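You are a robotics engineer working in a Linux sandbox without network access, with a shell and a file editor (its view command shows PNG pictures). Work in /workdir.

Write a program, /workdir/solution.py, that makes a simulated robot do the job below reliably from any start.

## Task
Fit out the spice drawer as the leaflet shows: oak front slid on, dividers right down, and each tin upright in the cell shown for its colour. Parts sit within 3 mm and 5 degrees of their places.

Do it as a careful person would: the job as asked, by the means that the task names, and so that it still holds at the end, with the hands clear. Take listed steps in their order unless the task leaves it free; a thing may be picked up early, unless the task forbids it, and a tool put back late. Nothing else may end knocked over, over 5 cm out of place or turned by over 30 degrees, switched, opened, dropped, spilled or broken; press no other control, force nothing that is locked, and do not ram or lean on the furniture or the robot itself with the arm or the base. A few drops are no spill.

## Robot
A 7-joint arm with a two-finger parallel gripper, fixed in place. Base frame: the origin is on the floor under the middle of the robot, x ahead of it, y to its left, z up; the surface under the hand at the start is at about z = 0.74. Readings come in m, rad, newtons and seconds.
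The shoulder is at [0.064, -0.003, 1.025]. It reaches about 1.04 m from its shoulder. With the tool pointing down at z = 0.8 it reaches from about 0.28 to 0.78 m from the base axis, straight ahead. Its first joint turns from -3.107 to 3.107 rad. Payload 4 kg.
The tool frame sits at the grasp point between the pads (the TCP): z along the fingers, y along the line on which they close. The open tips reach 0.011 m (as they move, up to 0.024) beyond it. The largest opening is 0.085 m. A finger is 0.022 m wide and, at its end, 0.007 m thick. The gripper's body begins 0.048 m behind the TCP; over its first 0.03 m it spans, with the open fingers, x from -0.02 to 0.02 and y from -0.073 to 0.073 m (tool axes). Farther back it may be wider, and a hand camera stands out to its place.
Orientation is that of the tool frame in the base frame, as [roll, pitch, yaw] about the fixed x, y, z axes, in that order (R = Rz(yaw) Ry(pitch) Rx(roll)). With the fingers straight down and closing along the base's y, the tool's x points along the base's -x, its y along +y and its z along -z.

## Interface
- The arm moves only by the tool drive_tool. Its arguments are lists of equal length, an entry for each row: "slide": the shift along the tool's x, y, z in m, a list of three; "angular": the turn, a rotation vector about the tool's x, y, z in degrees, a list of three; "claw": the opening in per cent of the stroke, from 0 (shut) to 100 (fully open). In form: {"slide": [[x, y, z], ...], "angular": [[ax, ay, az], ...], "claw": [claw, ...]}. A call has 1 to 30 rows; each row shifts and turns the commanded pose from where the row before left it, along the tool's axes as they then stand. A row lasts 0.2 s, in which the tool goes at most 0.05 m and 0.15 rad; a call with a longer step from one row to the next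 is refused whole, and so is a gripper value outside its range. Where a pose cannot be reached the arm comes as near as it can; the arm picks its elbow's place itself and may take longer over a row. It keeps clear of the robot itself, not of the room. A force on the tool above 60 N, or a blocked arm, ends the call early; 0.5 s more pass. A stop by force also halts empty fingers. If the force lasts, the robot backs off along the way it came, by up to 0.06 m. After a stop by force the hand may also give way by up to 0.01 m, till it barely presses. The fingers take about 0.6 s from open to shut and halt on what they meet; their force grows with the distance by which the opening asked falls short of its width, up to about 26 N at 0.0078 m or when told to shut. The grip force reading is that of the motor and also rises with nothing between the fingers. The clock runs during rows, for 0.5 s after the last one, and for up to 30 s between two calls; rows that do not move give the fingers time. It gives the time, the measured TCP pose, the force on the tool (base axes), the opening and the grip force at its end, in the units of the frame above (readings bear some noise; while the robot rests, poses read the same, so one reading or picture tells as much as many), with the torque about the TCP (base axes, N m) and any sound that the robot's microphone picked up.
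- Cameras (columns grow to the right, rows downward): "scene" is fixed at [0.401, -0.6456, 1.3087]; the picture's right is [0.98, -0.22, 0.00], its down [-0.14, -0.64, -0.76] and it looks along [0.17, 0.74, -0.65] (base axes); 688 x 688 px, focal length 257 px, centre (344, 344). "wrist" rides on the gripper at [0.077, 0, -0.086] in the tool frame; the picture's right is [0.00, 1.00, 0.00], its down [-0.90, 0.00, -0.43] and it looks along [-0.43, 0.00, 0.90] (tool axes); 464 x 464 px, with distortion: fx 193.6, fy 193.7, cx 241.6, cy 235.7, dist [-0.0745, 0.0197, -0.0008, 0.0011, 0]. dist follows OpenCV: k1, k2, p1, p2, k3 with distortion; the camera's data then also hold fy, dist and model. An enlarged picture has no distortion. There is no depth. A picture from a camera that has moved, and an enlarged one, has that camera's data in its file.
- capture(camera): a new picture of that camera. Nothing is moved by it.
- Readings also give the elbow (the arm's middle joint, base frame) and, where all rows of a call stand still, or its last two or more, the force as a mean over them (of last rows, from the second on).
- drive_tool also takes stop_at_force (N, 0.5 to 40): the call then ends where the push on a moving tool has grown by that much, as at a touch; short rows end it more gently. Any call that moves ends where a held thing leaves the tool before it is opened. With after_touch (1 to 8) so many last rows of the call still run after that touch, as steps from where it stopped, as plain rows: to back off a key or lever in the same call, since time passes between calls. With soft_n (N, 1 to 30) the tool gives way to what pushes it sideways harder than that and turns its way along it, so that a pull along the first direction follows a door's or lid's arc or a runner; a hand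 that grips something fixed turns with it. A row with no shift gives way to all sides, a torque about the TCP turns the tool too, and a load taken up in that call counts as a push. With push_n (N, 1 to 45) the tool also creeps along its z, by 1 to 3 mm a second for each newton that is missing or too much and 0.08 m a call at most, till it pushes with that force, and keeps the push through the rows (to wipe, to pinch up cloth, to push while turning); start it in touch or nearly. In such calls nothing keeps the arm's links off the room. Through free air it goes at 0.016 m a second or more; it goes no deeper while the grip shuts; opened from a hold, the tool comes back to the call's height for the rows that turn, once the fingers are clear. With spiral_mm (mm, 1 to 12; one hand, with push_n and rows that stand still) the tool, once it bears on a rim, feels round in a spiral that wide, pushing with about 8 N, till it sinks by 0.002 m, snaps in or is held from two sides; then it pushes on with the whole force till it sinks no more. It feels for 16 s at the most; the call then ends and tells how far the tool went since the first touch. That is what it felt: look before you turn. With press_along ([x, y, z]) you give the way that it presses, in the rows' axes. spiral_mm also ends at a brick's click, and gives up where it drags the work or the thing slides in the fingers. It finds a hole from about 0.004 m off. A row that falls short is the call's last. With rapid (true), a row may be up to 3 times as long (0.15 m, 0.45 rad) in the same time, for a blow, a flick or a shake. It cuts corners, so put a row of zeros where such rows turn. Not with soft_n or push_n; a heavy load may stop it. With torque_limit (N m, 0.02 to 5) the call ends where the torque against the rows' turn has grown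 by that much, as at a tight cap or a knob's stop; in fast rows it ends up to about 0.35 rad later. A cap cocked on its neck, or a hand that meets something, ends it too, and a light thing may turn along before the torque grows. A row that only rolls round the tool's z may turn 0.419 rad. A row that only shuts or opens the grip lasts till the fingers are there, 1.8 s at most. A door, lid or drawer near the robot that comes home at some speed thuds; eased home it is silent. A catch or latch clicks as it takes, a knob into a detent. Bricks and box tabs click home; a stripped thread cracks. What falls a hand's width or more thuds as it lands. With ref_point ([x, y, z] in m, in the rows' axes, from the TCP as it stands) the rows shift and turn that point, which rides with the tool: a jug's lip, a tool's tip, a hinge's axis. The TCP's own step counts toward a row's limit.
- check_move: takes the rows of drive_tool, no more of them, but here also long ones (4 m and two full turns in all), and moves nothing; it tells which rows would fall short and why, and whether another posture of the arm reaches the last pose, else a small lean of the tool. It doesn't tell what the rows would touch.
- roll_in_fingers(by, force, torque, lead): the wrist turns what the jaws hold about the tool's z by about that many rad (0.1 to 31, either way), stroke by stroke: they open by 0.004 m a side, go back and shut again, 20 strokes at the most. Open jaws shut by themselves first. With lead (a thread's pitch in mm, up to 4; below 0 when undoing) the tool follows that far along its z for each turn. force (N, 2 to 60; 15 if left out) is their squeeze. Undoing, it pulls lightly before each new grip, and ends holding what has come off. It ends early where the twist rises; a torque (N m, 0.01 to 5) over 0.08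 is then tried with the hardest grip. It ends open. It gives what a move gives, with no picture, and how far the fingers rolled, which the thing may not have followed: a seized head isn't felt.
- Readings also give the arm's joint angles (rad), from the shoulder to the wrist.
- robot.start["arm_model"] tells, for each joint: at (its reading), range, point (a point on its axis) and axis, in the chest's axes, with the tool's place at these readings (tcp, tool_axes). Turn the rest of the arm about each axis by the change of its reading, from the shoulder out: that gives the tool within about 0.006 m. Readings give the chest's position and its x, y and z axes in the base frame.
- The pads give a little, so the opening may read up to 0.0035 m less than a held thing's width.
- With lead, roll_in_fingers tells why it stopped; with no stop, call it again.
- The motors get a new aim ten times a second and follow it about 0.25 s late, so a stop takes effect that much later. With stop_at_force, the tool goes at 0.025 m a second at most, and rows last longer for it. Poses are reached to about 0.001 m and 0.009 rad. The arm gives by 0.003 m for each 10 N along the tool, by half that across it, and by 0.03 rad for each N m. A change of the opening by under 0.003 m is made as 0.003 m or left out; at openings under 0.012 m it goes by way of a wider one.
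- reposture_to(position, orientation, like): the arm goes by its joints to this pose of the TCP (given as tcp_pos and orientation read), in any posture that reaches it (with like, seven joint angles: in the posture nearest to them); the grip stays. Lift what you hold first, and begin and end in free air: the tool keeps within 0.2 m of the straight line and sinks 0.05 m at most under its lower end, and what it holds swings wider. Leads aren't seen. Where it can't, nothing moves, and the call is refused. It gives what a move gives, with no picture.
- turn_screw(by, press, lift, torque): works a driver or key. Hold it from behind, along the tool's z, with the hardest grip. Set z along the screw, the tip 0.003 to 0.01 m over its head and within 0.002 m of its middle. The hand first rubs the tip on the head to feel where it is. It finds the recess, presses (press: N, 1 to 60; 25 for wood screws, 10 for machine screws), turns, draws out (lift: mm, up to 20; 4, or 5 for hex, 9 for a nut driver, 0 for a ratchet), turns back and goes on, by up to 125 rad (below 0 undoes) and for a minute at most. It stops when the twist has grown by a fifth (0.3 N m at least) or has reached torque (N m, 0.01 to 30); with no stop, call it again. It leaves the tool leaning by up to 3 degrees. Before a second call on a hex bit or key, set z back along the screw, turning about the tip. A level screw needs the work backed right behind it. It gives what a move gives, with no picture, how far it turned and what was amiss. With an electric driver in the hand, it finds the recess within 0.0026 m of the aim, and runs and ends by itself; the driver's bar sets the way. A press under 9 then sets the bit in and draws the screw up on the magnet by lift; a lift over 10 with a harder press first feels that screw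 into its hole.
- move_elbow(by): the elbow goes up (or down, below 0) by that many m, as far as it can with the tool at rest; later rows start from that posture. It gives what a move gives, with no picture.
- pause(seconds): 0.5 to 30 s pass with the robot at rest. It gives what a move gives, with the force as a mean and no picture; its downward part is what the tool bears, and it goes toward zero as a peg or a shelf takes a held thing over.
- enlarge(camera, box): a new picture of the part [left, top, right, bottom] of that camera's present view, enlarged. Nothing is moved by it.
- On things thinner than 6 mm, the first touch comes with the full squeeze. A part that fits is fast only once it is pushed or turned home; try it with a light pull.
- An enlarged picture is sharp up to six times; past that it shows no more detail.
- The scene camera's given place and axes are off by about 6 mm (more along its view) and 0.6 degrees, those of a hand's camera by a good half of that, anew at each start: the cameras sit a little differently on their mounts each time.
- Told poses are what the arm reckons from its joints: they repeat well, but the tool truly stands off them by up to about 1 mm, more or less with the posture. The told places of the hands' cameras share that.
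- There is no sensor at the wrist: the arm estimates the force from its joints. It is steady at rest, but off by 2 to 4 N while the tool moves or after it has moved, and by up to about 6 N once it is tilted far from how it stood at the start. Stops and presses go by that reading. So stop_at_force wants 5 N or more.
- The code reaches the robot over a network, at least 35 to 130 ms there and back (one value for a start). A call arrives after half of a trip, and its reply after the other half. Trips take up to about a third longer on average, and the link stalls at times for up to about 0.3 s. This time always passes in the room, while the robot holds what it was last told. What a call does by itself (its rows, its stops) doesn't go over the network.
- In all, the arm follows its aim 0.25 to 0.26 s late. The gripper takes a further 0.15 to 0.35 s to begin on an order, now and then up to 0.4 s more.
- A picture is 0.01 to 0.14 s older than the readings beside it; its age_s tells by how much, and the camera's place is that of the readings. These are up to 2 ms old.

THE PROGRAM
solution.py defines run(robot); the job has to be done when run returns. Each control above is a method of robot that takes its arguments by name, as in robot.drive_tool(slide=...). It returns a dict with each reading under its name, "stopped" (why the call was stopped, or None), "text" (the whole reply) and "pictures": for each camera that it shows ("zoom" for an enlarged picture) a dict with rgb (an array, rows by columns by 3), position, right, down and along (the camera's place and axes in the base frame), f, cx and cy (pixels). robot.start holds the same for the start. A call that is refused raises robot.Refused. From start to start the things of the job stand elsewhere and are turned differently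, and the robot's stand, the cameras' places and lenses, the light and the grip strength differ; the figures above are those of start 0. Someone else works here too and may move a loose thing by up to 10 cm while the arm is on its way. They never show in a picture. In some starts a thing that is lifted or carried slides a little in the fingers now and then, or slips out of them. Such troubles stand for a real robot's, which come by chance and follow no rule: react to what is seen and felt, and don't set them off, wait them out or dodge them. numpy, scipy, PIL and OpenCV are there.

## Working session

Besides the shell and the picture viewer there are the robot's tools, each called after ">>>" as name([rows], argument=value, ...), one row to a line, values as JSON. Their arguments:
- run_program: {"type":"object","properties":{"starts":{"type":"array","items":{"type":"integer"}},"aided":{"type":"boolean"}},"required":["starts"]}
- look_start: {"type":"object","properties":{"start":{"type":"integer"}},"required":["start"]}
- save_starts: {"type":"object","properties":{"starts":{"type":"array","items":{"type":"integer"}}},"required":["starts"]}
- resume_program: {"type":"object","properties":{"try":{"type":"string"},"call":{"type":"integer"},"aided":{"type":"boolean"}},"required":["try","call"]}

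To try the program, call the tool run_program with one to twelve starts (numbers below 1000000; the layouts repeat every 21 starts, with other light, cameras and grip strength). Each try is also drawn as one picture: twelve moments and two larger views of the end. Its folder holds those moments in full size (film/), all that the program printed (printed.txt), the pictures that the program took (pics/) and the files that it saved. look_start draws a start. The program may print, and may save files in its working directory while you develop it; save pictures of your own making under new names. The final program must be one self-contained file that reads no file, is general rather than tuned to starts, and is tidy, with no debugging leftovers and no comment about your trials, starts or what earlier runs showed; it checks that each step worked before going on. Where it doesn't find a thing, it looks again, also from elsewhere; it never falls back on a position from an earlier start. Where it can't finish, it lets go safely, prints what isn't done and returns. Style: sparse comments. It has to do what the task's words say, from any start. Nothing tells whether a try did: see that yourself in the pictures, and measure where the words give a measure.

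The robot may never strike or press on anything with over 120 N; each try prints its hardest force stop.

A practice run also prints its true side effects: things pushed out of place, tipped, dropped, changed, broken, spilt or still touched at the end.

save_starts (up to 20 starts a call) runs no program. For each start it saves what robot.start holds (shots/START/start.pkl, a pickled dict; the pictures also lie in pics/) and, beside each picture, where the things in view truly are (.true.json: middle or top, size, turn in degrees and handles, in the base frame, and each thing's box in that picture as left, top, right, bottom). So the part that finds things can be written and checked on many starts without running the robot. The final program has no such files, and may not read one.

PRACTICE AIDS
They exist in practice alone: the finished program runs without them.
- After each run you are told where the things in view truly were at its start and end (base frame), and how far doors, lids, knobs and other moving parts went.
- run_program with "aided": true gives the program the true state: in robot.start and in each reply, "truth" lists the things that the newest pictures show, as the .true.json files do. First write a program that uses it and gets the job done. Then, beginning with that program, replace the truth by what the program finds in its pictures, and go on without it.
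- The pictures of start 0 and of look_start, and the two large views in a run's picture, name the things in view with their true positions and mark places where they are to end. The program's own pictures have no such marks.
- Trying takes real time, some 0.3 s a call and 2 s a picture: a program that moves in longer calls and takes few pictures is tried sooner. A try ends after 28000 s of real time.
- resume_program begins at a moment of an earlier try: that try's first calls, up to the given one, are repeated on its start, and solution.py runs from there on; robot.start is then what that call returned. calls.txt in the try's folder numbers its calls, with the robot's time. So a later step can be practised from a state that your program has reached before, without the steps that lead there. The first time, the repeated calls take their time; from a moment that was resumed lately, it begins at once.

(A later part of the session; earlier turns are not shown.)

```bash
cd /workdir && cat src/e_parts.py
```

```text
ON_TABLE = (0.01, 0.01, 0.0005, 0, 0, 0.1)
DRAWER_SHAPE, RAILS_SHAPE = drawer_shape(), rails_shape()

# Shapes as they show when stored, in full and when seated; the top's height in store; the turns to
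# search; the support in far views that needs no closer look.
Kind = namedtuple('Kind', 'name stored whole seated height yaws sure')
FRONT_KIND = Kind('oak front', *[front_shape()] * 3, TABLE + FRONT[2], np.arange(0, 360, 3) * DEG, 0.4)
LONG_KIND = Kind('long divider', *[divider_shape(LONG, GROOVES[2:], showing) for showing in (0.028, LONG[2], 0)],
                 TABLE + RACK_FLOOR + LONG[2], np.arange(0, 180, 1) * DEG, 0.47)
SHORT_KIND = Kind('short divider', *[divider_shape(SHORT, [], showing) for showing in (0.028, SHORT[2], 0)],
                  TABLE + RACK_FLOOR + SHORT[2], np.arange(0, 180, 2) * DEG, 0.58)
TIN_KIND = Kind('tin', Cylinder(TIN[2]), Cylinder(TIN[2]), Cylinder(0.03), TABLE + TIN[2], [0.0], 0.4)

# The leaflet's two rows, each from the rear to the front; a tin's colour in shade, daylight and sun.
TINTS = {
    'cinnamon': ((72, 47, 32), (150, 99, 63), (200, 155, 115)),
    'paprika': ((98, 43, 34), (178, 77, 60), (240, 165, 148)),
    'turmeric': ((150, 118, 41), (216, 186, 68), (242, 230, 150)),
    'thyme': ((52, 68, 40), (101, 130, 80), (176, 205, 150)),
    'cloves': ((38, 36, 31), (72, 65, 55), (130, 122, 108)),

    'ginger': ((122, 68, 34), (204, 128, 60), (248, 190, 130)),
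    'poppy seed': ((46, 54, 72), (82, 101, 136), (147, 178, 222)),
    'mace': ((122, 74, 67), (200, 137, 137), (244, 190, 195)),
    'nutmeg': ((145, 130, 110), (210, 203, 188), (238, 233, 224)),
    'juniper': ((82, 57, 78), (142, 102, 148), (226, 178, 220)),
}

# A part's place in the drawer, the height above it at which it enters, and the turns that fit as well.
Step = namedtuple('Step', 'name kind place entry turns tint')
Grasp = namedtuple('Grasp', 'cost tool held opening blocker')


def leaflet_steps():
    floor = FLOOR - DRAWER[2]
    front = frame(((DRAWER[0] + FRONT[1]) / 2 + 0.0011, 0, FRONT[2] - DRAWER[2]), np.pi / 2 * Z)
    steps = [Step('oak front', FRONT_KIND, front, 0.055, [0], None),
             Step('long divider', LONG_KIND, frame((0, 0, floor + LONG[2])), -floor, [0, 180], None)]
    for k, x in enumerate(GROOVES):
        place = frame((x, 0, floor + SHORT[2]), np.pi / 2 * Z)
        steps.append(Step(f'short divider {k + 1}', SHORT_KIND, place, -floor, [0, 180], None))
    for k, spice in enumerate(TINTS):
        place = frame(((k % 5 - 2) * PITCH, (0.5 - k // 5) * PITCH, floor + TIN[2]))
        steps.append(Step(f'{spice} tin', TIN_KIND, place, TIN[2], [45, 135, -45, -135], k))
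    return steps


def tint_votes(shot, pose):
    """For a tin's lid and wall, how badly each tint explains the pixels; the pixels' weight comes last."""
    knots = np.array([[np.multiply(tint[0], 0.6), *tint, (255, 255, 255)] for tint in TINTS.values()])
    share = np.linspace(0, 1, 8, endpoint=False)[:, None]
    ramps = (knots[:, :-1, None] * (1 - share) + knots[:, 1:, None] * share).reshape(len(TINTS), -1, 3)
    usual = np.repeat([0.1, 0.5, 0.3, 0.1], 8) / 8
    viewer, out, radius = apply(inv(pose), shot.pose[:3, 3]), TIN_KIND.whole.out, TIN[0] / 2
    facing = out[out @ viewer - radius > 0.2 * np.linalg.norm(viewer)]
    votes = np.zeros((2, len(TINTS) + 1))
    for row, rings in zip(votes, ([out * r for r in (0.014, 0.019)],
                                  [facing * radius - depth * Z for depth in (0.008, 0.014, 0.02, 0.026)])):
        uv = shot.pixels(apply(pose, np.vstack(rings)))
        uv = uv[shot.shows(uv)]
        if len(uv):
            colours = shot.sample(shot.rgb, uv[None])[0]
            apart = ((np.log(colours + 25)[:, None, None] - np.log(ramps + 25)) ** 2).sum(-1)
            likely = (1 + apart / 0.0075) ** -3 @ usual
            weight = np.clip((255 - colours.min(1)) / 80, 0.02, 1)
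            row[:] = *-weight @ np.log(likely / (likely.sum(1, keepdims=True) + 1e-3) + 0.02), weight.sum()
    return votes


class Part:
    def __init__(self, kind, pose, shape=None):
        self.kind, self.pose, self.shape = kind, pose, shape or kind.stored
        self.size, self.votes = self.shape.size, np.zeros((2, len(TINTS) + 1))

    def corners(self, margin=0.0):
        return apply(self.pose, self.shape.corners(margin))

    def hull(self):
        return apply(self.pose, self.shape.hull())

    def distance(self, points):
        q = np.abs(apply(inv(self.pose), points) + self.size[2] / 2 * Z)
        if self.kind is TIN_KIND:
            q = np.stack([np.hypot(q[..., 0], q[..., 1]), q[..., 2]], -1) - self.size[1:] / 2
        else:
            q = q - self.size / 2
        return np.linalg.norm(q.clip(0), axis=-1) + q.max(-1).clip(None, 0)

    def body(self):
        """Points all through the part."""
        axes = [np.linspace(-half, half, int(half / 0.005) + 2) for half in self.size / 2]
        points = apply(self.pose, np.array(list(itertools.product(*axes))) - self.size[2] / 2 * Z)
        return points[self.distance(points) < 1e-4]

    def learn_tint(self, shots):
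        self.votes += sum(tint_votes(shot, self.pose) for shot in shots)

    def tint_costs(self):
        return (self.votes[:, :-1] / (self.votes[:, -1:] + 10)).sum(0)


CARRY = TABLE + 0.11


class Scene:
    """Looks about and keeps track of the drawer, the loose parts and the steps that are done."""

    def __init__(self, robot):
        self.robot, self.arm = robot, Arm(robot)
        self.eye = Eye(robot, self.arm)
        self.todo, self.done = leaflet_steps(), []
        self.drawer, self.rack, self.loose, self.examined = None, None, [], []

    def seat(self, step):
        return Part(step.kind, self.drawer.pose @ step.place, step.kind.seated)

    def things(self):
        return self.loose + [self.drawer] + [self.seat(step) for step in self.done]

    def high(self, tool):
        """The same tool pose, at the height for passing over everything."""
        lowest = min(apply(tool, self.arm.load)[2], apply(tool, hand_points(0.0))[:, 2].min())
        return raised(tool, max(CARRY - lowest, 0))

    def way_to(self, tool):
        here = self.arm.aim
        return [self.high(here)] * int(self.high(here)[2, 3] - here[2, 3] > 0.002) + [self.high(tool)]

    def view_from(self, camera, yaw, lean=0.0):
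        pose = tool_down((0, 0, 0), yaw, lean)
        return frame(camera - apply(pose, self.eye.mount[:3, 3])) @ pose

    def survey(self, shift=0.0):
        arm, shots = self.arm, []
        ys = np.array([-0.5, -0.2, 0.1, 0.4]) + shift
        ys = ys[::-1] if arm.pose[1, 3] > 0 else ys
        arm.go(self.high(arm.aim), width=0.085, wait=1)
        for x, y in [(0.47 - abs(shift), y) for y in ys] + [(0.66 - abs(shift), y * 0.9) for y in ys[::-1]]:
            pose = self.view_from(np.array([x, y, TABLE + 0.44]), 0.0, 12 * DEG)
            if shots:
                arm.go(pose)
            else:
                arm.go(raised(arm.aim, max(TABLE + 0.3 - arm.aim[2, 3], 0)))
                arm.unwind(pose)
            tag('survey')  # DEV
            shots.append(self.eye.look(apply(arm.pose @ self.eye.mount, [[-0.75, -1.15, 1], [0.75, 0.3, 1]])))
        return shots

    def look_round(self, part, margin=0.03):
        """Close pictures of a part from three sides."""
        shots = []
        for yaw in self.arm.azimuth(part.pose) + np.array([-110, 0, 110]) * DEG:
            camera = np.array([*part.pose[:2, 3] + 0.1 * np.array([np.cos(yaw), np.sin(yaw)]), TABLE + 0.26])
            self.arm.go(*self.way_to(self.view_from(camera, yaw)), width=0.085)
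            tag('round ' + part.kind.name)  # DEV
            shots.append(self.eye.look(part.corners(margin)))
        return shots

    def hide_seated(self, shots):
        for shot, step in itertools.product(shots, self.done):
            if step.kind is TIN_KIND or step.kind is FRONT_KIND:
                shot.hide(self.seat(step).hull())
        return shots

    def find_drawer(self, shots):
        """Finds the drawer; the first time, its close views also calibrate the camera."""
        height, known = TABLE + DRAWER[2], self.drawer
        area = around(known.pose, 0.13) if known else AREA
        poses = search(shots, DRAWER_SHAPE, area, height, np.arange(0, 180, 2) * DEG, 4, cell=0.003)
        pose, score = best_fit(shots, DRAWER_SHAPE, poses + ([known.pose] if known else []), ON_TABLE)
        log('drawer far', pose[:3, 3], round(score, 2))  # DEV
        if known and gap(pose, known.pose) < 0.003 and abs(wrap(heading(pose) - heading(known.pose), np.pi)) < DEG:
            return
        if score < 0.15:
            raise Trouble('the drawer is not to be seen')
        pose = pose @ frame(turn=np.pi * Z * (pose[0, 1] < 0))
        close, alone = [], []
        for x, y, z, yaw in ((-0.07, 0.03, 0.2, 90), (-0.15, 0, 0.17, 180), (0.07, 0.03, 0.2, 90), (0.19, 0, 0.17, 0)):
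            self.arm.go(self.view_from(apply(pose, [x, y, z]), heading(pose) + yaw * DEG))
            tag('drawer')  # DEV
            in_view = box_corners((max(x - 0.17, -0.17), -0.075, 0), (min(x + 0.17, 0.17), 0.075, 0))
            close.append(self.eye.look(apply(pose, in_view)))
        for shot in close:
            yaws = heading(pose) + np.array([-1, 0, 1]) * DEG
            guesses = search([shot], DRAWER_SHAPE, around(pose, 0.025), height, yaws, 4, cell=0.0015, apart=0.005)
            alone.append(best_fit([shot], DRAWER_SHAPE, guesses + [pose], (0.01, 0.01, 0.005, 0.01, 0.01, 0.03))[0])
        alone += [fit([shot], DRAWER_SHAPE, pose, ON_TABLE) for shot in shots]
        pose = fit(close + shots, DRAWER_SHAPE, pose, (0.01, 0.01, 0.0005, 0, 0, 0.05), (0.001, 0.002, 0.001, 0.001),
                   None if self.done else alone)
        log('drawer', pose[:3, 3], heading(pose) / DEG, [round(support([s], DRAWER_SHAPE, pose), 2) for s in close], 'cal', self.eye.offset[:3, 3] * 1e3, rotvec(self.eye.offset) / DEG)  # DEV
        if support(close, DRAWER_SHAPE, pose) < (0.2 if self.done else 0.4):
            raise Trouble('the drawer is not to be made out')
        ends = [pose, pose @ frame(turn=np.pi * Z)]
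        rank = (lambda end: end[:3, 0] @ known.pose[:3, 0]) if self.done else (lambda end: support(close, RAILS_SHAPE, end))
        self.drawer = Part(None, max(ends, key=rank), DRAWER_SHAPE)

    def missing(self, kind):
        return sum(step.kind is kind for step in self.todo) - sum(part.kind is kind for part in self.loose)

    def is_free(self, part):
        """Whether the part's middle lies clear of all that is known already."""
        middle = apply(part.pose, np.outer([-0.25, 0, 0.25], X) * part.size - 0.004 * Z)
        return all(thing.distance(middle).min() > 0.002 for thing in self.things())

    def find(self, shots, kind, area):
        """Adds the missing parts of a kind that stand as they are stored."""
        poses = search(shots, kind.stored, area, kind.height, kind.yaws, self.missing(kind) + 8)
        parts = [Part(kind, fit(shots, kind.stored, pose, ON_TABLE)) for pose in poses]
        scores = [support(shots, kind.stored, part.pose) for part in parts]
        log('find', kind.name, np.round(scores, 2))  # DEV
        spare = 3
        for k in np.argsort(np.arange(len(parts)) * 0.02 - scores):
            part, score, seen = parts[k], scores[k], shots
            if self.missing(kind) and spare and score > kind.sure / 2.5 and self.is_free(part):
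                if score < kind.sure:
                    close = self.look_round(part)
                    part.pose, score = best_fit(close, kind.stored, [part.pose], ON_TABLE)
                    seen = shots + close
                    log('closer', kind.name, part.pose[:3, 3], round(scores[k], 2), round(score, 2))  # DEV
                if score < 0.7 * kind.sure:
                    spare -= 1
                    continue
                if kind is TIN_KIND:
                    part.learn_tint(seen)
                self.loose.append(part)

    def take_stock(self):
        """Finds the drawer and all that is still to go in, looking again from elsewhere for what is missing."""
        self.loose, shots = [], []
        for shift in (0.0, -0.12):
            shots += self.survey(shift)
            self.find_drawer(shots)
            for kind in (TIN_KIND, FRONT_KIND, LONG_KIND, SHORT_KIND):
                if self.missing(kind):
                    self.find(shots, kind, around(self.rack, 0.25) if kind is SHORT_KIND and self.rack is not None else AREA)
                self.rack = next((part.pose for part in self.loose if part.kind is LONG_KIND), self.rack)
            if not any(self.missing(step.kind) for step in self.todo):
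                break
        for p in self.loose: log('  part', p.kind.name, p.pose[:3, 3], round(heading(p.pose) / DEG, 1), list(TINTS)[p.tint_costs().argmin()] if p.kind is TIN_KIND else '')  # DEV

    def notice(self, shot, pose):
        """Checks that no tin stands near the pose that wasn't there before."""
        shape = TIN_KIND.stored
        for guess in search([shot], shape, around(pose, 0.12), TIN_KIND.height, [0.0], 4):
            tin = Part(TIN_KIND, fit([shot], shape, guess, ON_TABLE))
            if (support([shot], shape, tin.pose) > 0.33 and self.is_free(tin)
                    and all(gap(tin.pose, other) > 0.01 for other in self.examined)):
                self.examined.append(tin.pose)
                log('noticed', tin.pose[:3, 3], support([shot], shape, tin.pose))  # DEV
                raise Trouble('a tin has been moved')

    def choose(self, step):
        """The loose part that the step needs; tins are told apart by the best match of all their colours."""
        parts = [part for part in self.loose if part.kind is step.kind]
        if step.kind is not TIN_KIND or not parts:
            return parts[0] if parts else None
        tints, looked = [other.tint for other in self.todo if other.kind is TIN_KIND], []
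        column = tints.index(step.tint)
        while True:
            # Spare rows stand for tins that were not found.
            costs = np.array([part.tint_costs()[tints] for part in parts] + [[5.0] * len(tints)] * self.missing(TIN_KIND))
            rows, columns = linear_sum_assignment(costs)
            best, total = rows[columns == column][0], costs[rows, columns].sum()
            costs[best, column] = 1e3
            rows, columns = linear_sum_assignment(costs)
            doubtful = [k for k in (best, rows[columns == column][0]) if k < len(parts) and k not in looked]
            log('choose', step.name, 'margin', round(costs[rows, columns].sum() - total, 1))  # DEV
            if costs[rows, columns].sum() - total > 3.5 or not doubtful:
                return parts[best] if best < len(parts) else None
            looked.append(doubtful[0])
            parts[doubtful[0]].learn_tint(self.look_round(parts[doubtful[0]], 0.0))
```

```bash
cd /workdir && cat src/f_job.py src/dev.py build.sh ex.sh
```

```text
class Job(Scene):
    """Handles the parts; held is the pose of the part in the hand, in the tool frame."""

    part = held = None

    def clearance(self, points, skip):
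        """How far the points stay from the table, the leaflet at its back and the things; and from which thing."""
        room = [(min(points[:, 2].min() - TABLE, (0.85 + 0.5 * (points[:, 2] - TABLE) - points[:, 0]).min()), None)]
        room += [(thing.distance(points).min(), thing) for thing in self.things()
                 if thing is not skip and thing.distance(points[:1])[0] < 0.25]
        return min(room, key=lambda r: r[0])

    def grasps(self, part):
        """Ways to take the part: cost, tool pose, the part's pose in the tool, opening on the way in."""
        reach = tip_reach(part.size[1])
        if part.kind is TIN_KIND:
            azimuth = self.arm.azimuth(part.pose) - heading(part.pose)
            bases = [(part.pose @ frame(turn=(azimuth + a * DEG) * Z), 0.0, abs(a) / 300) for a in range(-120, 121, 15)]
            depth, openings = 0.027, (0.072, 0.062)
        elif part.kind is FRONT_KIND:
            bases = [(part.pose, x, abs(x) * 20) for x in (0, -0.015, 0.015)]
            depth, openings = 0.030, (0.046, 0.036)
        else:
            bases = [(part.pose @ frame(turn=a * Z), 0.0, 0.0) for a in (0, np.pi)]
            depth, openings = (0.02 if part.kind is SHORT_KIND else 0.027), (0.022,)
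        for base, x, cost in bases:
            inward = np.sign(apply(inv(base), self.arm.shoulder)[1])
            for lean in np.array([0, 8, -8, 16, -16, 24, -24]) * DEG:
                pad = np.array([x, 0, 0.01 - depth + 0.011 * abs(np.sin(lean))])
                hold = tool_down(pad, 0.0, lean) @ frame((0.01 - reach) * Z)
                for tilt in np.arange(0, 20, 1.0) * DEG:
                    tool = base @ turned_about(hold, pad, -inward * tilt * X)
                    if self.arm.spare_reach(raised(tool, 0.015)) > 0:
                        for k, opening in enumerate(openings):
                            yield cost + abs(lean) + 5 * tilt + 0.2 * k, tool, inv(hold), opening
                        break

    def plan_grasp(self, part):
        best = None
        for cost, tool, held, opening in sorted(self.grasps(part), key=lambda grasp: grasp[0]):
            if best and cost > best.cost:
                break
            room, nearest = self.clearance(apply(tool, hand_points(opening)), part)
            cost += 100 * max(0.014 - room, 0) + 1000 * max(0.004 - room, 0)
            if not best or cost < best.cost:
                best = Grasp(cost, tool, held, opening, nearest if room < 0.002 else None)
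        if not best:
            raise Trouble(f'the {part.kind.name} is out of reach')
        log('grasp', part.kind.name, round(best.cost, 2), best.tool[:3, 3], 'yaw', round(heading(best.tool) / DEG), 'lean', self.arm.split(best.tool)[0] / DEG, best.opening)  # DEV
        return best

    def move(self, *tools, **options):
        """Moves the tool and checks that what it holds is still there; False if it met something."""
        arm, part = self.arm, self.part
        done = arm.go(*tools, **options)
        if part and (arm.width < part.size[1] - 0.0035 or 'left the tool' in (arm.stopped or '')):
            self.part, arm.load = None, np.zeros(3)
            part.pose = arm.pose @ self.held
            raise Slipped(f'the {part.kind.name} slipped out of the fingers')
        if not done and 'stop_at_force' not in options:
            raise Trouble('the arm did not get where it was sent')
        return done

    def carry(self, *poses, **options):
        """Moves the held part through these poses of its own."""
        return self.move(*[pose @ inv(self.held) for pose in poses], **options)

    def travel(self, tool, **options):
        self.move(*self.way_to(tool), **options)

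    def pick(self, part):
        arm, name = self.arm, part.kind.name
        tool = self.plan_grasp(part).tool
        if part.kind is not TIN_KIND:
            # From over its middle, both ends of a board show as clean outlines.
            tool = self.view_from(part.pose[:3, 3] + 0.18 * Z, heading(tool))
        self.travel(tool, width=0.08)
        tag('pre ' + name)  # DEV
        shot = self.eye.look(part.corners(0.015))
        guesses = search([shot], part.shape, around(part.pose, 0.012), part.pose[2, 3], [heading(part.pose)], 2, 0.001, 0.003)
        guesses = [frame(guess[:3, 3], part.pose[:3, :3]) for guess in guesses]
        pose, score = best_fit([shot], part.shape, [part.pose] + guesses, ON_TABLE)
        log('pre', pose[:3, 3], 'moved', (pose[:3, 3] - part.pose[:3, 3]) * 1e3, round(wrap(heading(pose) - heading(part.pose)) / DEG, 2), 'support', round(score, 2))  # DEV
        if score < 0.25:
            raise Trouble(f'the {name} is no longer where it was')
        part.pose = pose
        tag('wide')  # DEV
        self.notice(self.eye.look(apply(frame(pose[:3, 3]), box_corners((-0.1, -0.1, 0), (0.1, 0.1, 0)))), pose)
        grasp = self.plan_grasp(part)
        self.move(self.high(grasp.tool), width=grasp.opening, wait=2)
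        if not self.move(raised(grasp.tool, 0.04), grasp.tool, stop_at_force=8):
            raise Trouble(f'something is in the way of the {name}')
        arm.go(width=0.0, wait=7, free=False)
        if not -0.0035 < arm.width - part.size[1] < 0.003:
            raise Trouble(f'the fingers missed the {name}')
        self.part = part
        self.note_hold(raised(grasp.held, (inv(arm.pose) @ grasp.tool)[2, 3]))
        self.move(raised(arm.aim, 0.02), step=0.006)
        self.move(self.high(arm.aim), step=0.02)
        self.measure_hold()

    def note_hold(self, held):
        self.held, self.arm.load = held, apply(held, -self.part.size[2] * Z)

    def measure_hold(self, also=np.zeros((0, 3))):
        """Sees how the part sits in the fingers; gives the picture, with the part masked out."""
        arm, kind = self.arm, self.part.kind
        top = apply(arm.pose @ self.held, kind.whole.outline()[0])
        top = top[apply(inv(arm.pose), top)[:, 0] > -0.03]
        foot = apply(arm.pose @ self.held, kind.whole.hull()) if kind is TIN_KIND else top + 0.008 * arm.pose[:3, 0]
        tag('held ' + kind.name)  # DEV
        _REC['held'] = self.held.copy()  # DEV
        shot = self.eye.look(np.vstack([top, foot, also]))
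        expected = shot.tool @ self.held
        if kind is TIN_KIND:
            guesses = [raised(expected, -slid) for slid in np.arange(0, 0.021, 0.004)]
            pose, score = best_fit([shot], kind.whole, guesses, (0.005, 0.0005, 0.002, 0.002, 0.002, 0.005))
        else:
            pose, score = best_fit([shot], kind.whole, [expected], (0.003, 0.0005, 0.0003, 0.002, 0.002, 0.005),
                                   reaches=(0.002, 0.001, 0.001))
        d = inv(expected) @ pose; log('hold', d[:3, 3] * 1e3, rotvec(d) / DEG, round(score, 2))  # DEV
        self.note_hold(inv(shot.tool) @ pose)
        shot.hide(apply(pose, kind.whole.hull()))
        return shot

    def follow_drawer(self, shot):
        drawer = fit(self.hide_seated([shot]), DRAWER_SHAPE, self.drawer.pose, (0.003, 0.003, 0, 0, 0, 0.01))
        score = support([shot], DRAWER_SHAPE, drawer)
        d = inv(self.drawer.pose) @ drawer; log('drawer now', d[:3, 3] * 1e3, rotvec(d) / DEG, round(score, 2))  # DEV
        if score < 0.15:
            raise Trouble('the drawer is no longer where it was')
        self.drawer.pose = drawer

    def lower(self, pose, force, step=0.004):
        """Lowers the held part till it bears on something; gives how far above the pose that is."""
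        self.carry(raised(pose, -0.004), step=step, stop_at_force=force, free=False)
        left = (self.arm.pose @ self.held)[2, 3] - pose[2, 3]
        log('lower left', round(left * 1e3, 1))  # DEV
        return left

    def release(self):
        arm = self.arm
        arm.go(width=self.part.size[1] + 0.014, wait=6, free=False)
        self.part, arm.load = None, np.zeros(3)
        self.move(arm.aim @ frame(-0.035 * Z), step=0.012)

    def set_down(self, pose):
        part = self.part
        self.travel(pose @ inv(self.held))
        self.lower(raised(pose, -0.015), 8)
        part.pose = self.arm.pose @ self.held
        self.release()

    def free_spot(self, near):
        """The place on the table nearest to a pose that has room for a tin and the hand."""
        xs, ys = np.meshgrid(np.arange(0.38, 0.62, 0.02), self.drawer.pose[1, 3] + np.arange(-0.34, 0.34, 0.02))
        spots = np.c_[xs.ravel(), ys.ravel(), np.full(xs.size, TABLE + 0.02)]
        things = [thing for thing in self.things() + [self.seat(step) for step in self.todo] if thing is not self.part]
        room = np.min([thing.distance(spots) for thing in things], axis=0)
        return spots[np.argmax(np.minimum(room, 0.11) - 0.1 * np.linalg.norm(spots - near[:3, 3], axis=1))] * [1, 1, 0]

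    def make_room(self, step, part):
        """Puts aside any tin that stands in the way of the fingers or in the part's place."""
        place = self.seat(step).body()
        blocker = self.plan_grasp(part).blocker
        for tin in self.loose:
            if tin.kind is TIN_KIND and tin is not part and (tin is blocker or tin.distance(place).min() < 0.004):
                self.pick(tin)
                self.set_down(frame(self.free_spot(tin.pose) + TIN_KIND.height * Z, heading(self.arm.aim @ self.held) * Z))

    def level(self, place):
        """Presses the held part onto something flat, which sets it straight in the fingers."""
        arm, size = self.arm, self.part.size
        if self.part.kind is FRONT_KIND:
            rest = self.drawer.pose @ frame(0.02 * X) @ place
        else:
            rests = [self.drawer.pose @ frame((0, side * (DRAWER[1] - WALL) / 2, size[2]), a * Z)
                     for side in (1, -1) for a in (0, np.pi)]
            rest = min(rests, key=lambda r: abs(arm.split(r @ inv(self.held))[1]) + np.linalg.norm(r[:2, 3]))
        self.travel(rest @ inv(self.held))
        self.carry(raised(rest, 0.02), stop_at_force=8)
        left = self.lower(raised(rest, -0.012), 9, 0.002) - 0.012
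        self.note_hold(inv(arm.pose) @ raised(arm.pose @ self.held, -left))
        log('level', round(left * 1e3, 1))  # DEV

    def weave_in(self, seat, step):
        """Starts a part into its grooves, weaving about as it sinks so that both sides find their way."""
        rows = np.arange(1, 58)
        weave = np.c_[np.sin(rows * np.pi / 5), np.sin(rows * np.pi / 2)] * 0.0012
        way = np.c_[weave, step.entry - np.linspace(-0.0025, 0.005, len(rows))]
        # The front keeps off the drawer till it is past the rim.
        off = -0.002 * Y * (step.kind is FRONT_KIND)
        way = [off + (step.entry + 0.008) * Z, off + way[0] * Z] + list(way + np.outer(np.clip(1 - rows / 12, 0, 1), off))
        return self.carry(*[seat @ frame(point) for point in way], stop_at_force=12, free=False)

    def look_at_place(self, seat):
        """Looks from beside it whether the place of the held part is clear."""
        tool = self.high(self.drawer.pose @ frame(-0.07 * X) @ inv(self.drawer.pose) @ seat @ inv(self.held))
        self.travel(tool @ frame(-0.06 * X))
        tag('place')  # DEV
        shot = self.eye.look(apply(seat, self.part.shape.corners(0.05)))
        shot.hide(apply(shot.tool @ self.held, self.part.shape.hull()))
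        self.notice(shot, seat)

    def insert(self, step):
        arm, kind = self.arm, step.kind
        places = [step.place @ frame(turn=a * DEG * Z) for a in step.turns]
        place = min(places, key=lambda p: abs(arm.split(self.drawer.pose @ p @ inv(self.held))[1]))
        if kind is FRONT_KIND:
            self.look_at_place(self.drawer.pose @ place)
        for _ in range(4):
            seat = self.drawer.pose @ place
            self.travel(seat @ inv(self.held))
            self.carry(raised(seat, step.entry + 0.015), step=0.015, stop_at_force=8)
            self.follow_drawer(self.measure_hold(apply(seat, box_corners((-0.03, -0.07, 0), (0.03, 0.07, 0)))))
            seat = self.drawer.pose @ place
            if kind is TIN_KIND or self.weave_in(seat, step):
                # The fingers on a short divider have to stop above the long one.
                end, allowed = (0.027, -0.001) if kind is SHORT_KIND else (0.0, 0.012)
                if self.lower(raised(seat, end), 10) < allowed:
                    self.loose.remove(self.part)
                    return self.release()
            log('RETRY', step.name)  # DEV
            self.move(self.high(arm.aim), step=0.01)
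            if kind is not TIN_KIND:
                self.level(place)
        raise Trouble(f'the {step.name} does not go in')

    def press(self, step):
        """Pushes on the top of a part with the shut fingers; gives how far above its place it stays."""
        arm, seat = self.arm, self.seat(step).pose
        yaw = heading(arm.aim) - wrap(heading(arm.aim) - heading(seat), np.pi)
        tool = raised(tool_down(seat[:3, 3], yaw), tip_reach(0))
        self.move(raised(tool, max(0.03, arm.aim[2, 3] - tool[2, 3])), width=0.0, wait=4)
        self.move(raised(tool, -0.005), step=0.005, stop_at_force=10, free=False)
        left = arm.pose[2, 3] - tool[2, 3]
        log('press left', round(left * 1e3, 1))  # DEV
        self.move(raised(arm.aim, 0.02))
        return left

    def inspect(self, step):
        """Looks straight down on a part's place; gives how far off it sits, or None if it isn't there."""
        seat, shape = self.seat(step), step.kind.seated
        yaw = np.clip(self.arm.split(self.arm.aim)[1], -100 * DEG, 100 * DEG) + self.arm.azimuth(seat.pose)
        beside = 0.04 * seat.pose[:3, 1] * -1 * (step.kind is FRONT_KIND)
        self.travel(self.view_from(seat.pose[:3, 3] + beside + 0.17 * Z, yaw), width=0.07)
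        tag('after ' + step.name)  # DEV
        shot = self.eye.look(apply(seat.pose, box_corners((-0.09, -0.08, 0), (0.09, 0.08, 0))))
        pose, score = best_fit([shot], shape, [seat.pose], (0.003, 0.003, 0, 0, 0, 0.01))
        if step.kind is TIN_KIND or step.kind is FRONT_KIND:
            shot.hide(apply(pose, shape.hull()))
        self.follow_drawer(shot)
        off = (pose - self.seat(step).pose)[:2, 3]
        log('inspect', step.name, off * 1e3, round(score, 2))  # DEV
        return off if score > 0.2 else None

    def centre(self, step, off):
        """Shuts the fingers on a tin along the diagonal of its cell that it is off by, which centres it."""
        arm, seat = self.arm, self.seat(step).pose
        tools = [seat @ tool_down((0, 0, tip_reach(TIN[0]) - 0.027), a * DEG) for a in step.turns]
        tool = max(tools, key=lambda t: abs(t[:2, 1] @ off) - 1e-5 * abs(arm.split(t)[1]))
        self.travel(tool, width=0.064)
        if self.move(tool, stop_at_force=8):
            arm.go(width=0.0, wait=6, free=False)
            arm.go(width=0.062, wait=6, free=False)
        self.move(raised(arm.aim, 0.035), step=0.012)

    def settle(self, step):
        """Brings a part that is in its place right home, and checks that."""
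        for _ in range(3):
            down = step.kind is TIN_KIND or self.press(step) < 0.0028
            off = self.inspect(step)
            if off is None:
                break
            if down and np.linalg.norm(off) < (0.0015 if step.kind is TIN_KIND else 0.0025):
                return
            if step.kind is TIN_KIND:
                self.centre(step, off)
            else:
                self.travel(tool_down(self.seat(step).pose[:3, 3], heading(self.arm.aim)))
        if step.kind is not TIN_KIND or off is None or np.linalg.norm(off) > 0.0028:
            raise Trouble(f'the {step.name} is not in its place')

    def fit_part(self, step):
        part = self.choose(step)
        if not part:
            raise Trouble(f'the {step.name} is not to be found')
        self.make_room(step, part)
        self.pick(part)
        try:
            self.insert(step)
        except Slipped:
            if gap(part.pose, self.seat(step).pose) > 0.01:
                raise
            self.loose.remove(part)
            self.arm.go(self.high(self.arm.aim))
        self.settle(step)

    def let_go(self):
        """Puts what the hand holds back where it came from, and lifts the hand clear."""
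        arm = self.arm
        try:
            if self.part:
                self.set_down(frame(self.part.pose[:3, 3], heading(self.arm.aim @ self.held) * Z) if self.part.kind is TIN_KIND
                              else min((self.part.pose @ frame(turn=a * Z) for a in (0, np.pi)),
                                       key=lambda pose: abs(arm.split(pose @ inv(self.held))[1])))
        except Trouble:
            self.part, arm.load = None, np.zeros(3)
        arm.go(width=min(arm.width + 0.014, 0.085), wait=5, free=False)
        arm.go(self.high(arm.aim), step=0.02, wait=1)

    def run(self):
        known, failures = False, 0
        while self.todo and failures < 6:
            try:
                if not known:
                    self.take_stock()
                    known = True
                self.fit_part(self.todo[0])
                self.done.append(self.todo.pop(0))
                failures = 0
            except (Trouble, self.robot.Refused) as trouble:
                print(f'{self.todo[0].name}: {trouble}')
                log('TROUBLE', round(self.arm.t, 1), trouble)  # DEV
                known, failures = False, failures + 1
                self.let_go()
        self.arm.go(self.high(self.arm.aim), raised(self.high(self.arm.aim), 0.08))
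        print('Not done: ' + ', '.join(step.name for step in self.todo) if self.todo else 'The drawer is fitted out.')


def run(robot):
    Job(robot).run()


import pickle, sys  # DEV
np.set_printoptions(precision=4, suppress=True, linewidth=220)  # DEV
_REC = {'n': 0, 'tag': ''}  # DEV
def log(*a):  # DEV
    import os  # DEV
    with open('log.txt', 'a') as f: print(*[np.round(x, 4 if np.abs(x).max() < 1.3 and np.abs(x).max() > 0.5 and len(x) == 3 and x[2] > 0.7 else 3) if isinstance(x, np.ndarray) and x.size else x for x in a], file=f)  # DEV
def tag(t):  # DEV
    _REC['tag'] = t; log('==', t)  # DEV
def record(reply, eye):  # DEV
    pic = reply['pictures']['zoom']; _REC.setdefault('truths', []).append(reply.get('truth') or [])  # DEV
    _REC['n'] += 1  # DEV
    d = {k: v for k, v in pic.items() if k != 'rgb'}  # DEV
    d.update(held=_REC.get('held'), truth=reply.get('truth'), t=reply.get('t'), n=_REC['n'], tag=_REC['tag'], width=eye.arm.width, mount=eye.mount, offset=eye.offset.copy(), tool=eye.arm.pose.copy())  # DEV
    with open('shots.pkl', 'ab') as f: pickle.dump(d, f)  # DEV
    log('   shot', _REC['n'], _REC['tag'])  # DEV
def near_truth(reply, pose):  # DEV
    T = [t for t in reply.get('truth') or [] if 'box' not in t['name'] and np.linalg.norm(np.array(t['centre']) - pose[:3, 3]) < 0.055]  # DEV
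    if not T: return ''  # DEV
    t = min(T, key=lambda t: np.linalg.norm(np.array(t['centre']) - apply(pose, [0.01, 0, 0.02])))  # DEV
    return '<%s %s h%d t%s>' % (t['name'][:5], np.round(apply(inv(pose), t['centre']) * 1e3, 1), round((t['foot_top_z'][1] - t['foot_top_z'][0]) * 1e3), t['tilt'])  # DEV
#!/bin/bash
# build.sh [final]
cd /workdir
if [ "$1" = final ]; then cat src/[a-y]_*.py | grep -v '# DEV$' > solution.py
else cat src/a_geom.py src/dev.py src/[b-y]_*.py > solution.py; fi
python3 -m py_compile solution.py && wc -l solution.py && python3 chk.py
#!/bin/bash
# ex.sh file : dev build plus an experiment's run()
cd /workdir; cat src/a_geom.py src/dev.py src/[b-y]_*.py "$1" > solution.py; python3 -m py_compile solution.py && wc -l solution.py && python3 chk.py
```

```bash
cd /workdir && cat off.py res.py v.py t10.py t3.py | head -220; ls dev runs; cat chk.py
```

```text
"""offline helpers: rebuild Shots from a run folder"""
import pickle,glob,json,sys,re,time,types,os
import numpy as np,cv2
from PIL import Image
exec(''.join(open(f).read() for f in ['src/a_geom.py']+sorted(glob.glob('src/[b-y]_*.py'))))
np.set_printoptions(precision=4,suppress=True,linewidth=220)
def log(*a): pass
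def tag(*a): pass
def load(run,useoff=False,tags=None,ns=None):
    R=[];f=open(run+'/shots.pkl','rb')
    while 1:
        try:R.append(pickle.load(f))
        except EOFError:break
    fs=[p for p in sorted(glob.glob(run+'/pics/*zoom.png'),key=lambda p:int(os.path.basename(p).split('_')[0]))]
    fs=fs[len(fs)-len(R):]
    eye=types.SimpleNamespace(mount=R[0]['mount'],offset=R[-1]['offset'].copy() if useoff else np.eye(4))
    out=[]
    for r,p in zip(R,fs):
        if tags and not any(r['tag'].startswith(t) for t in tags): continue
        if ns and r['n'] not in ns: continue
        r['rgb']=np.array(Image.open(p).convert('RGB')); s=Shot(r,eye,r['width']); s.tag=r['tag']; s.n=r['n']; s.path=p; s.rec=r; out.append(s)
    return out,eye
def truth(start):
    T={}
    for c in('scene','wrist'):
        for t in json.load(open(f'shots/{start%21}/pics/000_{c}.true.json'))['things']: T[t['name'],tuple(t['centre'])]=t
    return list(T.values())
def startno(run): return int(re.search(r'start(\d+)',run)[1])
def overlay(s,items,sc=1,mask=True):
    im=cv2.resize(s.rgb.astype(np.uint8),None,fx=sc,fy=sc,interpolation=cv2.INTER_CUBIC)
    if mask:
        cs,_=cv2.findContours(cv2.resize(s.free,None,fx=sc,fy=sc),cv2.RETR_LIST,cv2.CHAIN_APPROX_SIMPLE); cv2.drawContours(im,cs,-1,(0,255,255),1)
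    for shape,pose in items:
        for u in project_edges(s,shape,pose)[2]: cv2.circle(im,(int((u[0]+.5)*sc),int((u[1]+.5)*sc)),1,(0,0,255),-1 )
    cv2.putText(im,f'{s.n} {s.tag}',(3,14),0,.5,(0,255,255),1)
    return im
def mont(ims,cols,out='m.png',sz=None):
    if sz: ims=[cv2.resize(i,(sz,sz),interpolation=cv2.INTER_AREA) for i in ims]
    ims=list(ims)
    while len(ims)%cols: ims.append(ims[0]*0)
    Image.fromarray(np.vstack([np.hstack(ims[i:i+cols]) for i in range(0,len(ims),cols)])).save(out)
"""short report of a run's logs"""
import sys,re,glob
for run in sys.argv[1:]:
    L=open(run+'/log.txt').read().split('\n')
    g=lambda k:[l for l in L if l.startswith(k)]
    num=lambda l:[float(x) for x in re.findall(r'-?\d+\.\d*(?:e-?\d+)?',l)]
    t=[l for l in L if l.startswith('   go')][-1].split()[1]
    print(run[5:],'t',t,'| press',' '.join(l.split()[-1] for l in g('press')),'| retry',[l[6:] for l in g('RETRY')])
    print('   off',' '.join('%.1f'%((num(l)[-3]**2+num(l)[-2]**2)**.5) for l in g('inspect')),'| min sup pre %.2f hold %.2f dr %.2f insp %.2f'%tuple(min([num(l)[-1] for l in g(k)] or [9]) for k in('pre ','hold','drawer now','inspect')),'margin',min([num(l)[-1] for l in g('choose')] or [0]),'closer',len(g('closer')))
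    for l in g('TROUBLE')+g('noticed'): print('   ',l[:150])
from off import *
run=sys.argv[1]; ns=[int(a) for a in sys.argv[2].split(',')]
S,eye=load(run,True,ns=ns); ims=[]
for s in S:
    items=[]
    if s.tag.startswith('held'):
        k=[k for k in (FRONT_KIND,LONG_KIND,SHORT_KIND,TIN_KIND) if k.name in s.tag][0]
        items=[(k.whole,s.tool@s.rec['held'])]
    ims.append(overlay(s,items,1,mask=False))
mont(ims,int(sys.argv[3]) if len(sys.argv)>3 else 3)
from off import *
S,eye=load('runs/017_start3',True,ns=range(64,72)); t0=time.time()
shape=TIN_KIND.whole
def resting(c):
    out=[]
    for t in np.arange(0,91,15)*DEG:
        for a in np.linspace(0,2*np.pi,int(24*np.sin(t))+1,endpoint=False):
            p=frame(turn=a*Z)@frame(turn=t*Y)@frame(TIN[2]/2*Z)
            out.append(frame([*c,TABLE-apply(p,shape.hull())[:,2].min()])@p)
    return out
g=np.arange(-0.08,0.081,0.005)
G=sift(S,shape,resting((0.538,0.206)),lattice(g,g,(0.002,0.015,0.055)),30); print(time.time()-t0)
for p in G:
    q=fit(S,shape,p,(0.01,0.01,0.01,0.3,0.3,0),(0.008,0.004,0.002,0.001))
    print(apply(p,-0.0425*Z),round(tilt(p)/DEG),'->',apply(q,-0.0425*Z),round(tilt(q)/DEG),round(support(S,shape,q),2))
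print(time.time()-t0)
from off import *
import sys
def true_parts(S):
    T={}
    for s in S:
        if s.tag=='survey':
            for t in s.rec['truth']: T[t['name'],tuple(t['centre'])]=t
    out=[]
    for t in T.values():
        pose=frame([*t['centre'][:2],t['foot_top_z'][1]],t['yaw']*DEG*Z)
        if 'front' in t['name']: pose=pose@frame(turn=np.pi/2*Z)
        out.append((t['name'],pose))
    return out
if __name__=='__main__':
  for run in sys.argv[1:]:
    S,eye=load(run,True,ns=range(1,13)); T=true_parts(S); V=S[:8]; t0=time.time()
    def rep(name,shape,h,yaws,n,key,apart=0.02):
        c=search(V,shape,AREA,h,yaws,n,apart=apart); r=[]
        for p in c:
            p=fit(V,shape,p,ON_TABLE); ok=any(key in nm and gap(p,q)<0.006 for nm,q in T)
            r.append(('+' if ok else '-')+'%d'%(100*support(V,shape,p)))
        print(run[-7:],name,' '.join(r),round(time.time()-t0,1))
    rep('tin',TIN_SHAPE,TABLE+TIN[2],[0],16,'tin',0.035)
    rep('front',FRONT_SHAPE,TABLE+FRONT[2],np.arange(0,360,3)*DEG,8,'front')
    rep('long',LONG_SHAPES[1],TABLE+RACK_FLOOR+LONG[2],np.arange(0,180,1)*DEG,6,'long')
    rep('short',SHORT_SHAPES[1],TABLE+RACK_FLOOR+LONG[2],np.arange(0,180,2)*DEG,14,'short')
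dev:
base0.py
e1.py
e2.py
e3.py
gather.py
kin0.py

runs:
002_start1
003_start0
004_start0
004_start1
004_start2
004_start21
004_start3
004_start4
005_start3
006_start3
007_start3
008_start0
008_start1
008_start10
008_start13
008_start16
008_start2
008_start5
008_start6
008_start8
008_start9
009_start3
010_start3
011_start0
011_start2
011_start3
012_start0
012_start3
013_start0
013_start1
013_start2
013_start3
013_start4
013_start5
014_start27
014_start28
014_start29
014_start30
014_start31
014_start32
014_start33
014_start34
014_start35
014_start36
014_start37
014_start38
015_start1
015_start3
015_start4
016_start1
017_start1
017_start3
017_start4
017_start7
import ast,builtins,symtable,re
src=open('solution.py').read(); top=symtable.symtable(src,'s','exec')
G={s.get_name() for s in top.get_symbols() if s.is_assigned() or s.is_imported() or s.is_namespace()}|set(dir(builtins))
used=set()
def walk(t):
    for s in t.get_symbols():
        if s.is_global() and s.is_referenced():
            used.add(s.get_name())
            if s.get_name() not in G: print('UNDEFINED',s.get_name(),'in',t.get_name())
    for c in t.get_children(): walk(c)
walk(top)
T=ast.parse(src); defs={n.name for n in ast.walk(T) if isinstance(n,ast.FunctionDef)}
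stores={n.attr for n in ast.walk(T) if isinstance(n,ast.Attribute) and isinstance(n.ctx,ast.Store)}|{'part','held'}
loads={n.attr for n in ast.walk(T) if isinstance(n,ast.Attribute)}|{n.id for n in ast.walk(T) if isinstance(n,ast.Name) and isinstance(n.ctx,ast.Load)}
for n in ast.walk(T):
    if isinstance(n,ast.Attribute) and isinstance(n.value,ast.Name) and n.value.id in('self','arm') and n.attr not in defs|stores: print('NO ATTR',n.attr,n.lineno)
print('unused:',sorted(d for d in defs-loads if not d.startswith('__') and d!='run'))
```

```bash
cd /workdir && ls runs/017*3* ; python3 res.py runs/017*_3* 2>/dev/null | tail -30; cat lay.txt | head -40
```

```text
calls.txt
film
film.png
log.txt
pics
printed.txt
shots.pkl
solution.py
0 cam [ 0.401  -0.6456  1.3087] 256.7 (688, 688, 3) tcp [0.3197, 0.3302, 1.0416] chest [0.0001, 0.0002, 1.0248] 193.6
     oak drawer front [0.751, -0.314, 0.786] [0.018, 0.156, 0.092] 14.0
     long divider [0.785, -0.006, 0.767] [0.301, 0.006, 0.044] -85.0
     short divider [0.715, -0.088, 0.767] [0.121, 0.006, 0.044] -85.0
     short divider [0.703, 0.063, 0.767] [0.121, 0.006, 0.044] -85.0
     short divider [0.753, -0.085, 0.767] [0.121, 0.006, 0.044] -85.0
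     short divider [0.741, 0.066, 0.767] [0.121, 0.006, 0.044] -85.0
     cinnamon tin [0.505, 0.166, 0.782] [0.048, 0.048, 0.085] -154.0
     paprika tin [0.388, 0.165, 0.782] [0.048, 0.048, 0.085] 8.0
     turmeric tin [0.42, -0.275, 0.782] [0.048, 0.048, 0.085] -114.0
     thyme tin [0.71, 0.175, 0.782] [0.048, 0.048, 0.085] -78.0
     cloves tin [0.566, 0.255, 0.782] [0.048, 0.048, 0.085] 50.0
     ginger tin [0.635, -0.302, 0.782] [0.048, 0.048, 0.085] 130.0
     poppy seeds tin [0.746, 0.271, 0.782] [0.048, 0.048, 0.085] -94.0
     mace tin [0.594, 0.148, 0.782] [0.048, 0.048, 0.085] -100.0
     nutmeg tin [0.597, -0.395, 0.782] [0.048, 0.048, 0.085] -82.0
     juniper tin [0.528, -0.283, 0.782] [0.048, 0.048, 0.085] -68.0
1 cam [0.4023 0.4965 1.4684] 329.3 (688, 688, 3) tcp [0.3367, 0.3131, 1.0641] chest [0.0, 0.0001, 1.0248] 193.6
     oak drawer front [0.721, -0.293, 0.786] [0.018, 0.156, 0.092] -35.0
     long divider [0.786, 0.022, 0.767] [0.301, 0.006, 0.044] -95.0
     short divider [0.703, -0.046, 0.767] [0.121, 0.006, 0.044] -95.0
     short divider [0.718, 0.105, 0.767] [0.121, 0.006, 0.044] -95.0
     short divider [0.741, -0.05, 0.767] [0.121, 0.006, 0.044] -95.0
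     short divider [0.755, 0.102, 0.767] [0.121, 0.006, 0.044] -95.0
     cinnamon tin [0.639, 0.317, 0.782] [0.048, 0.048, 0.085] -157.0
     paprika tin [0.412, 0.111, 0.782] [0.048, 0.048, 0.085] 94.0
     turmeric tin [0.403, -0.364, 0.782] [0.048, 0.048, 0.085] -152.0
     thyme tin [0.698, 0.233, 0.782] [0.048, 0.048, 0.085] -60.0
     cloves tin [0.517, 0.221, 0.782] [0.048, 0.048, 0.085] -60.0
     ginger tin [0.703, -0.161, 0.782] [0.048, 0.048, 0.085] -151.0
     poppy seeds tin [0.768, 0.318, 0.782] [0.048, 0.048, 0.085] -139.0
     mace tin [0.613, 0.213, 0.782] [0.048, 0.048, 0.085] -81.0
     nutmeg tin [0.551, -0.28, 0.782] [0.048, 0.048, 0.085] -40.0
     juniper tin [0.44, -0.218, 0.782] [0.048, 0.048, 0.085] -62.0
2 cam [0.4004 0.4963 1.468 ] 298.0 (688, 688, 3) tcp [0.4621, -0.228, 1.0255] chest [0.0001, 0.0, 1.0247] 193.6
     oak drawer front [0.775, -0.306, 0.786] [0.018, 0.156, 0.092] 9.0
     long divider [0.788, -0.021, 0.767] [0.301, 0.006, 0.044] -90.0
     short divider [0.712, -0.097, 0.767] [0.121, 0.006, 0.044] -90.0
     short divider [0.712, 0.055, 0.767] [0.121, 0.006, 0.044] -90.0
     short divider [0.75, -0.097, 0.767] [0.121, 0.006, 0.044] -90.0
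```

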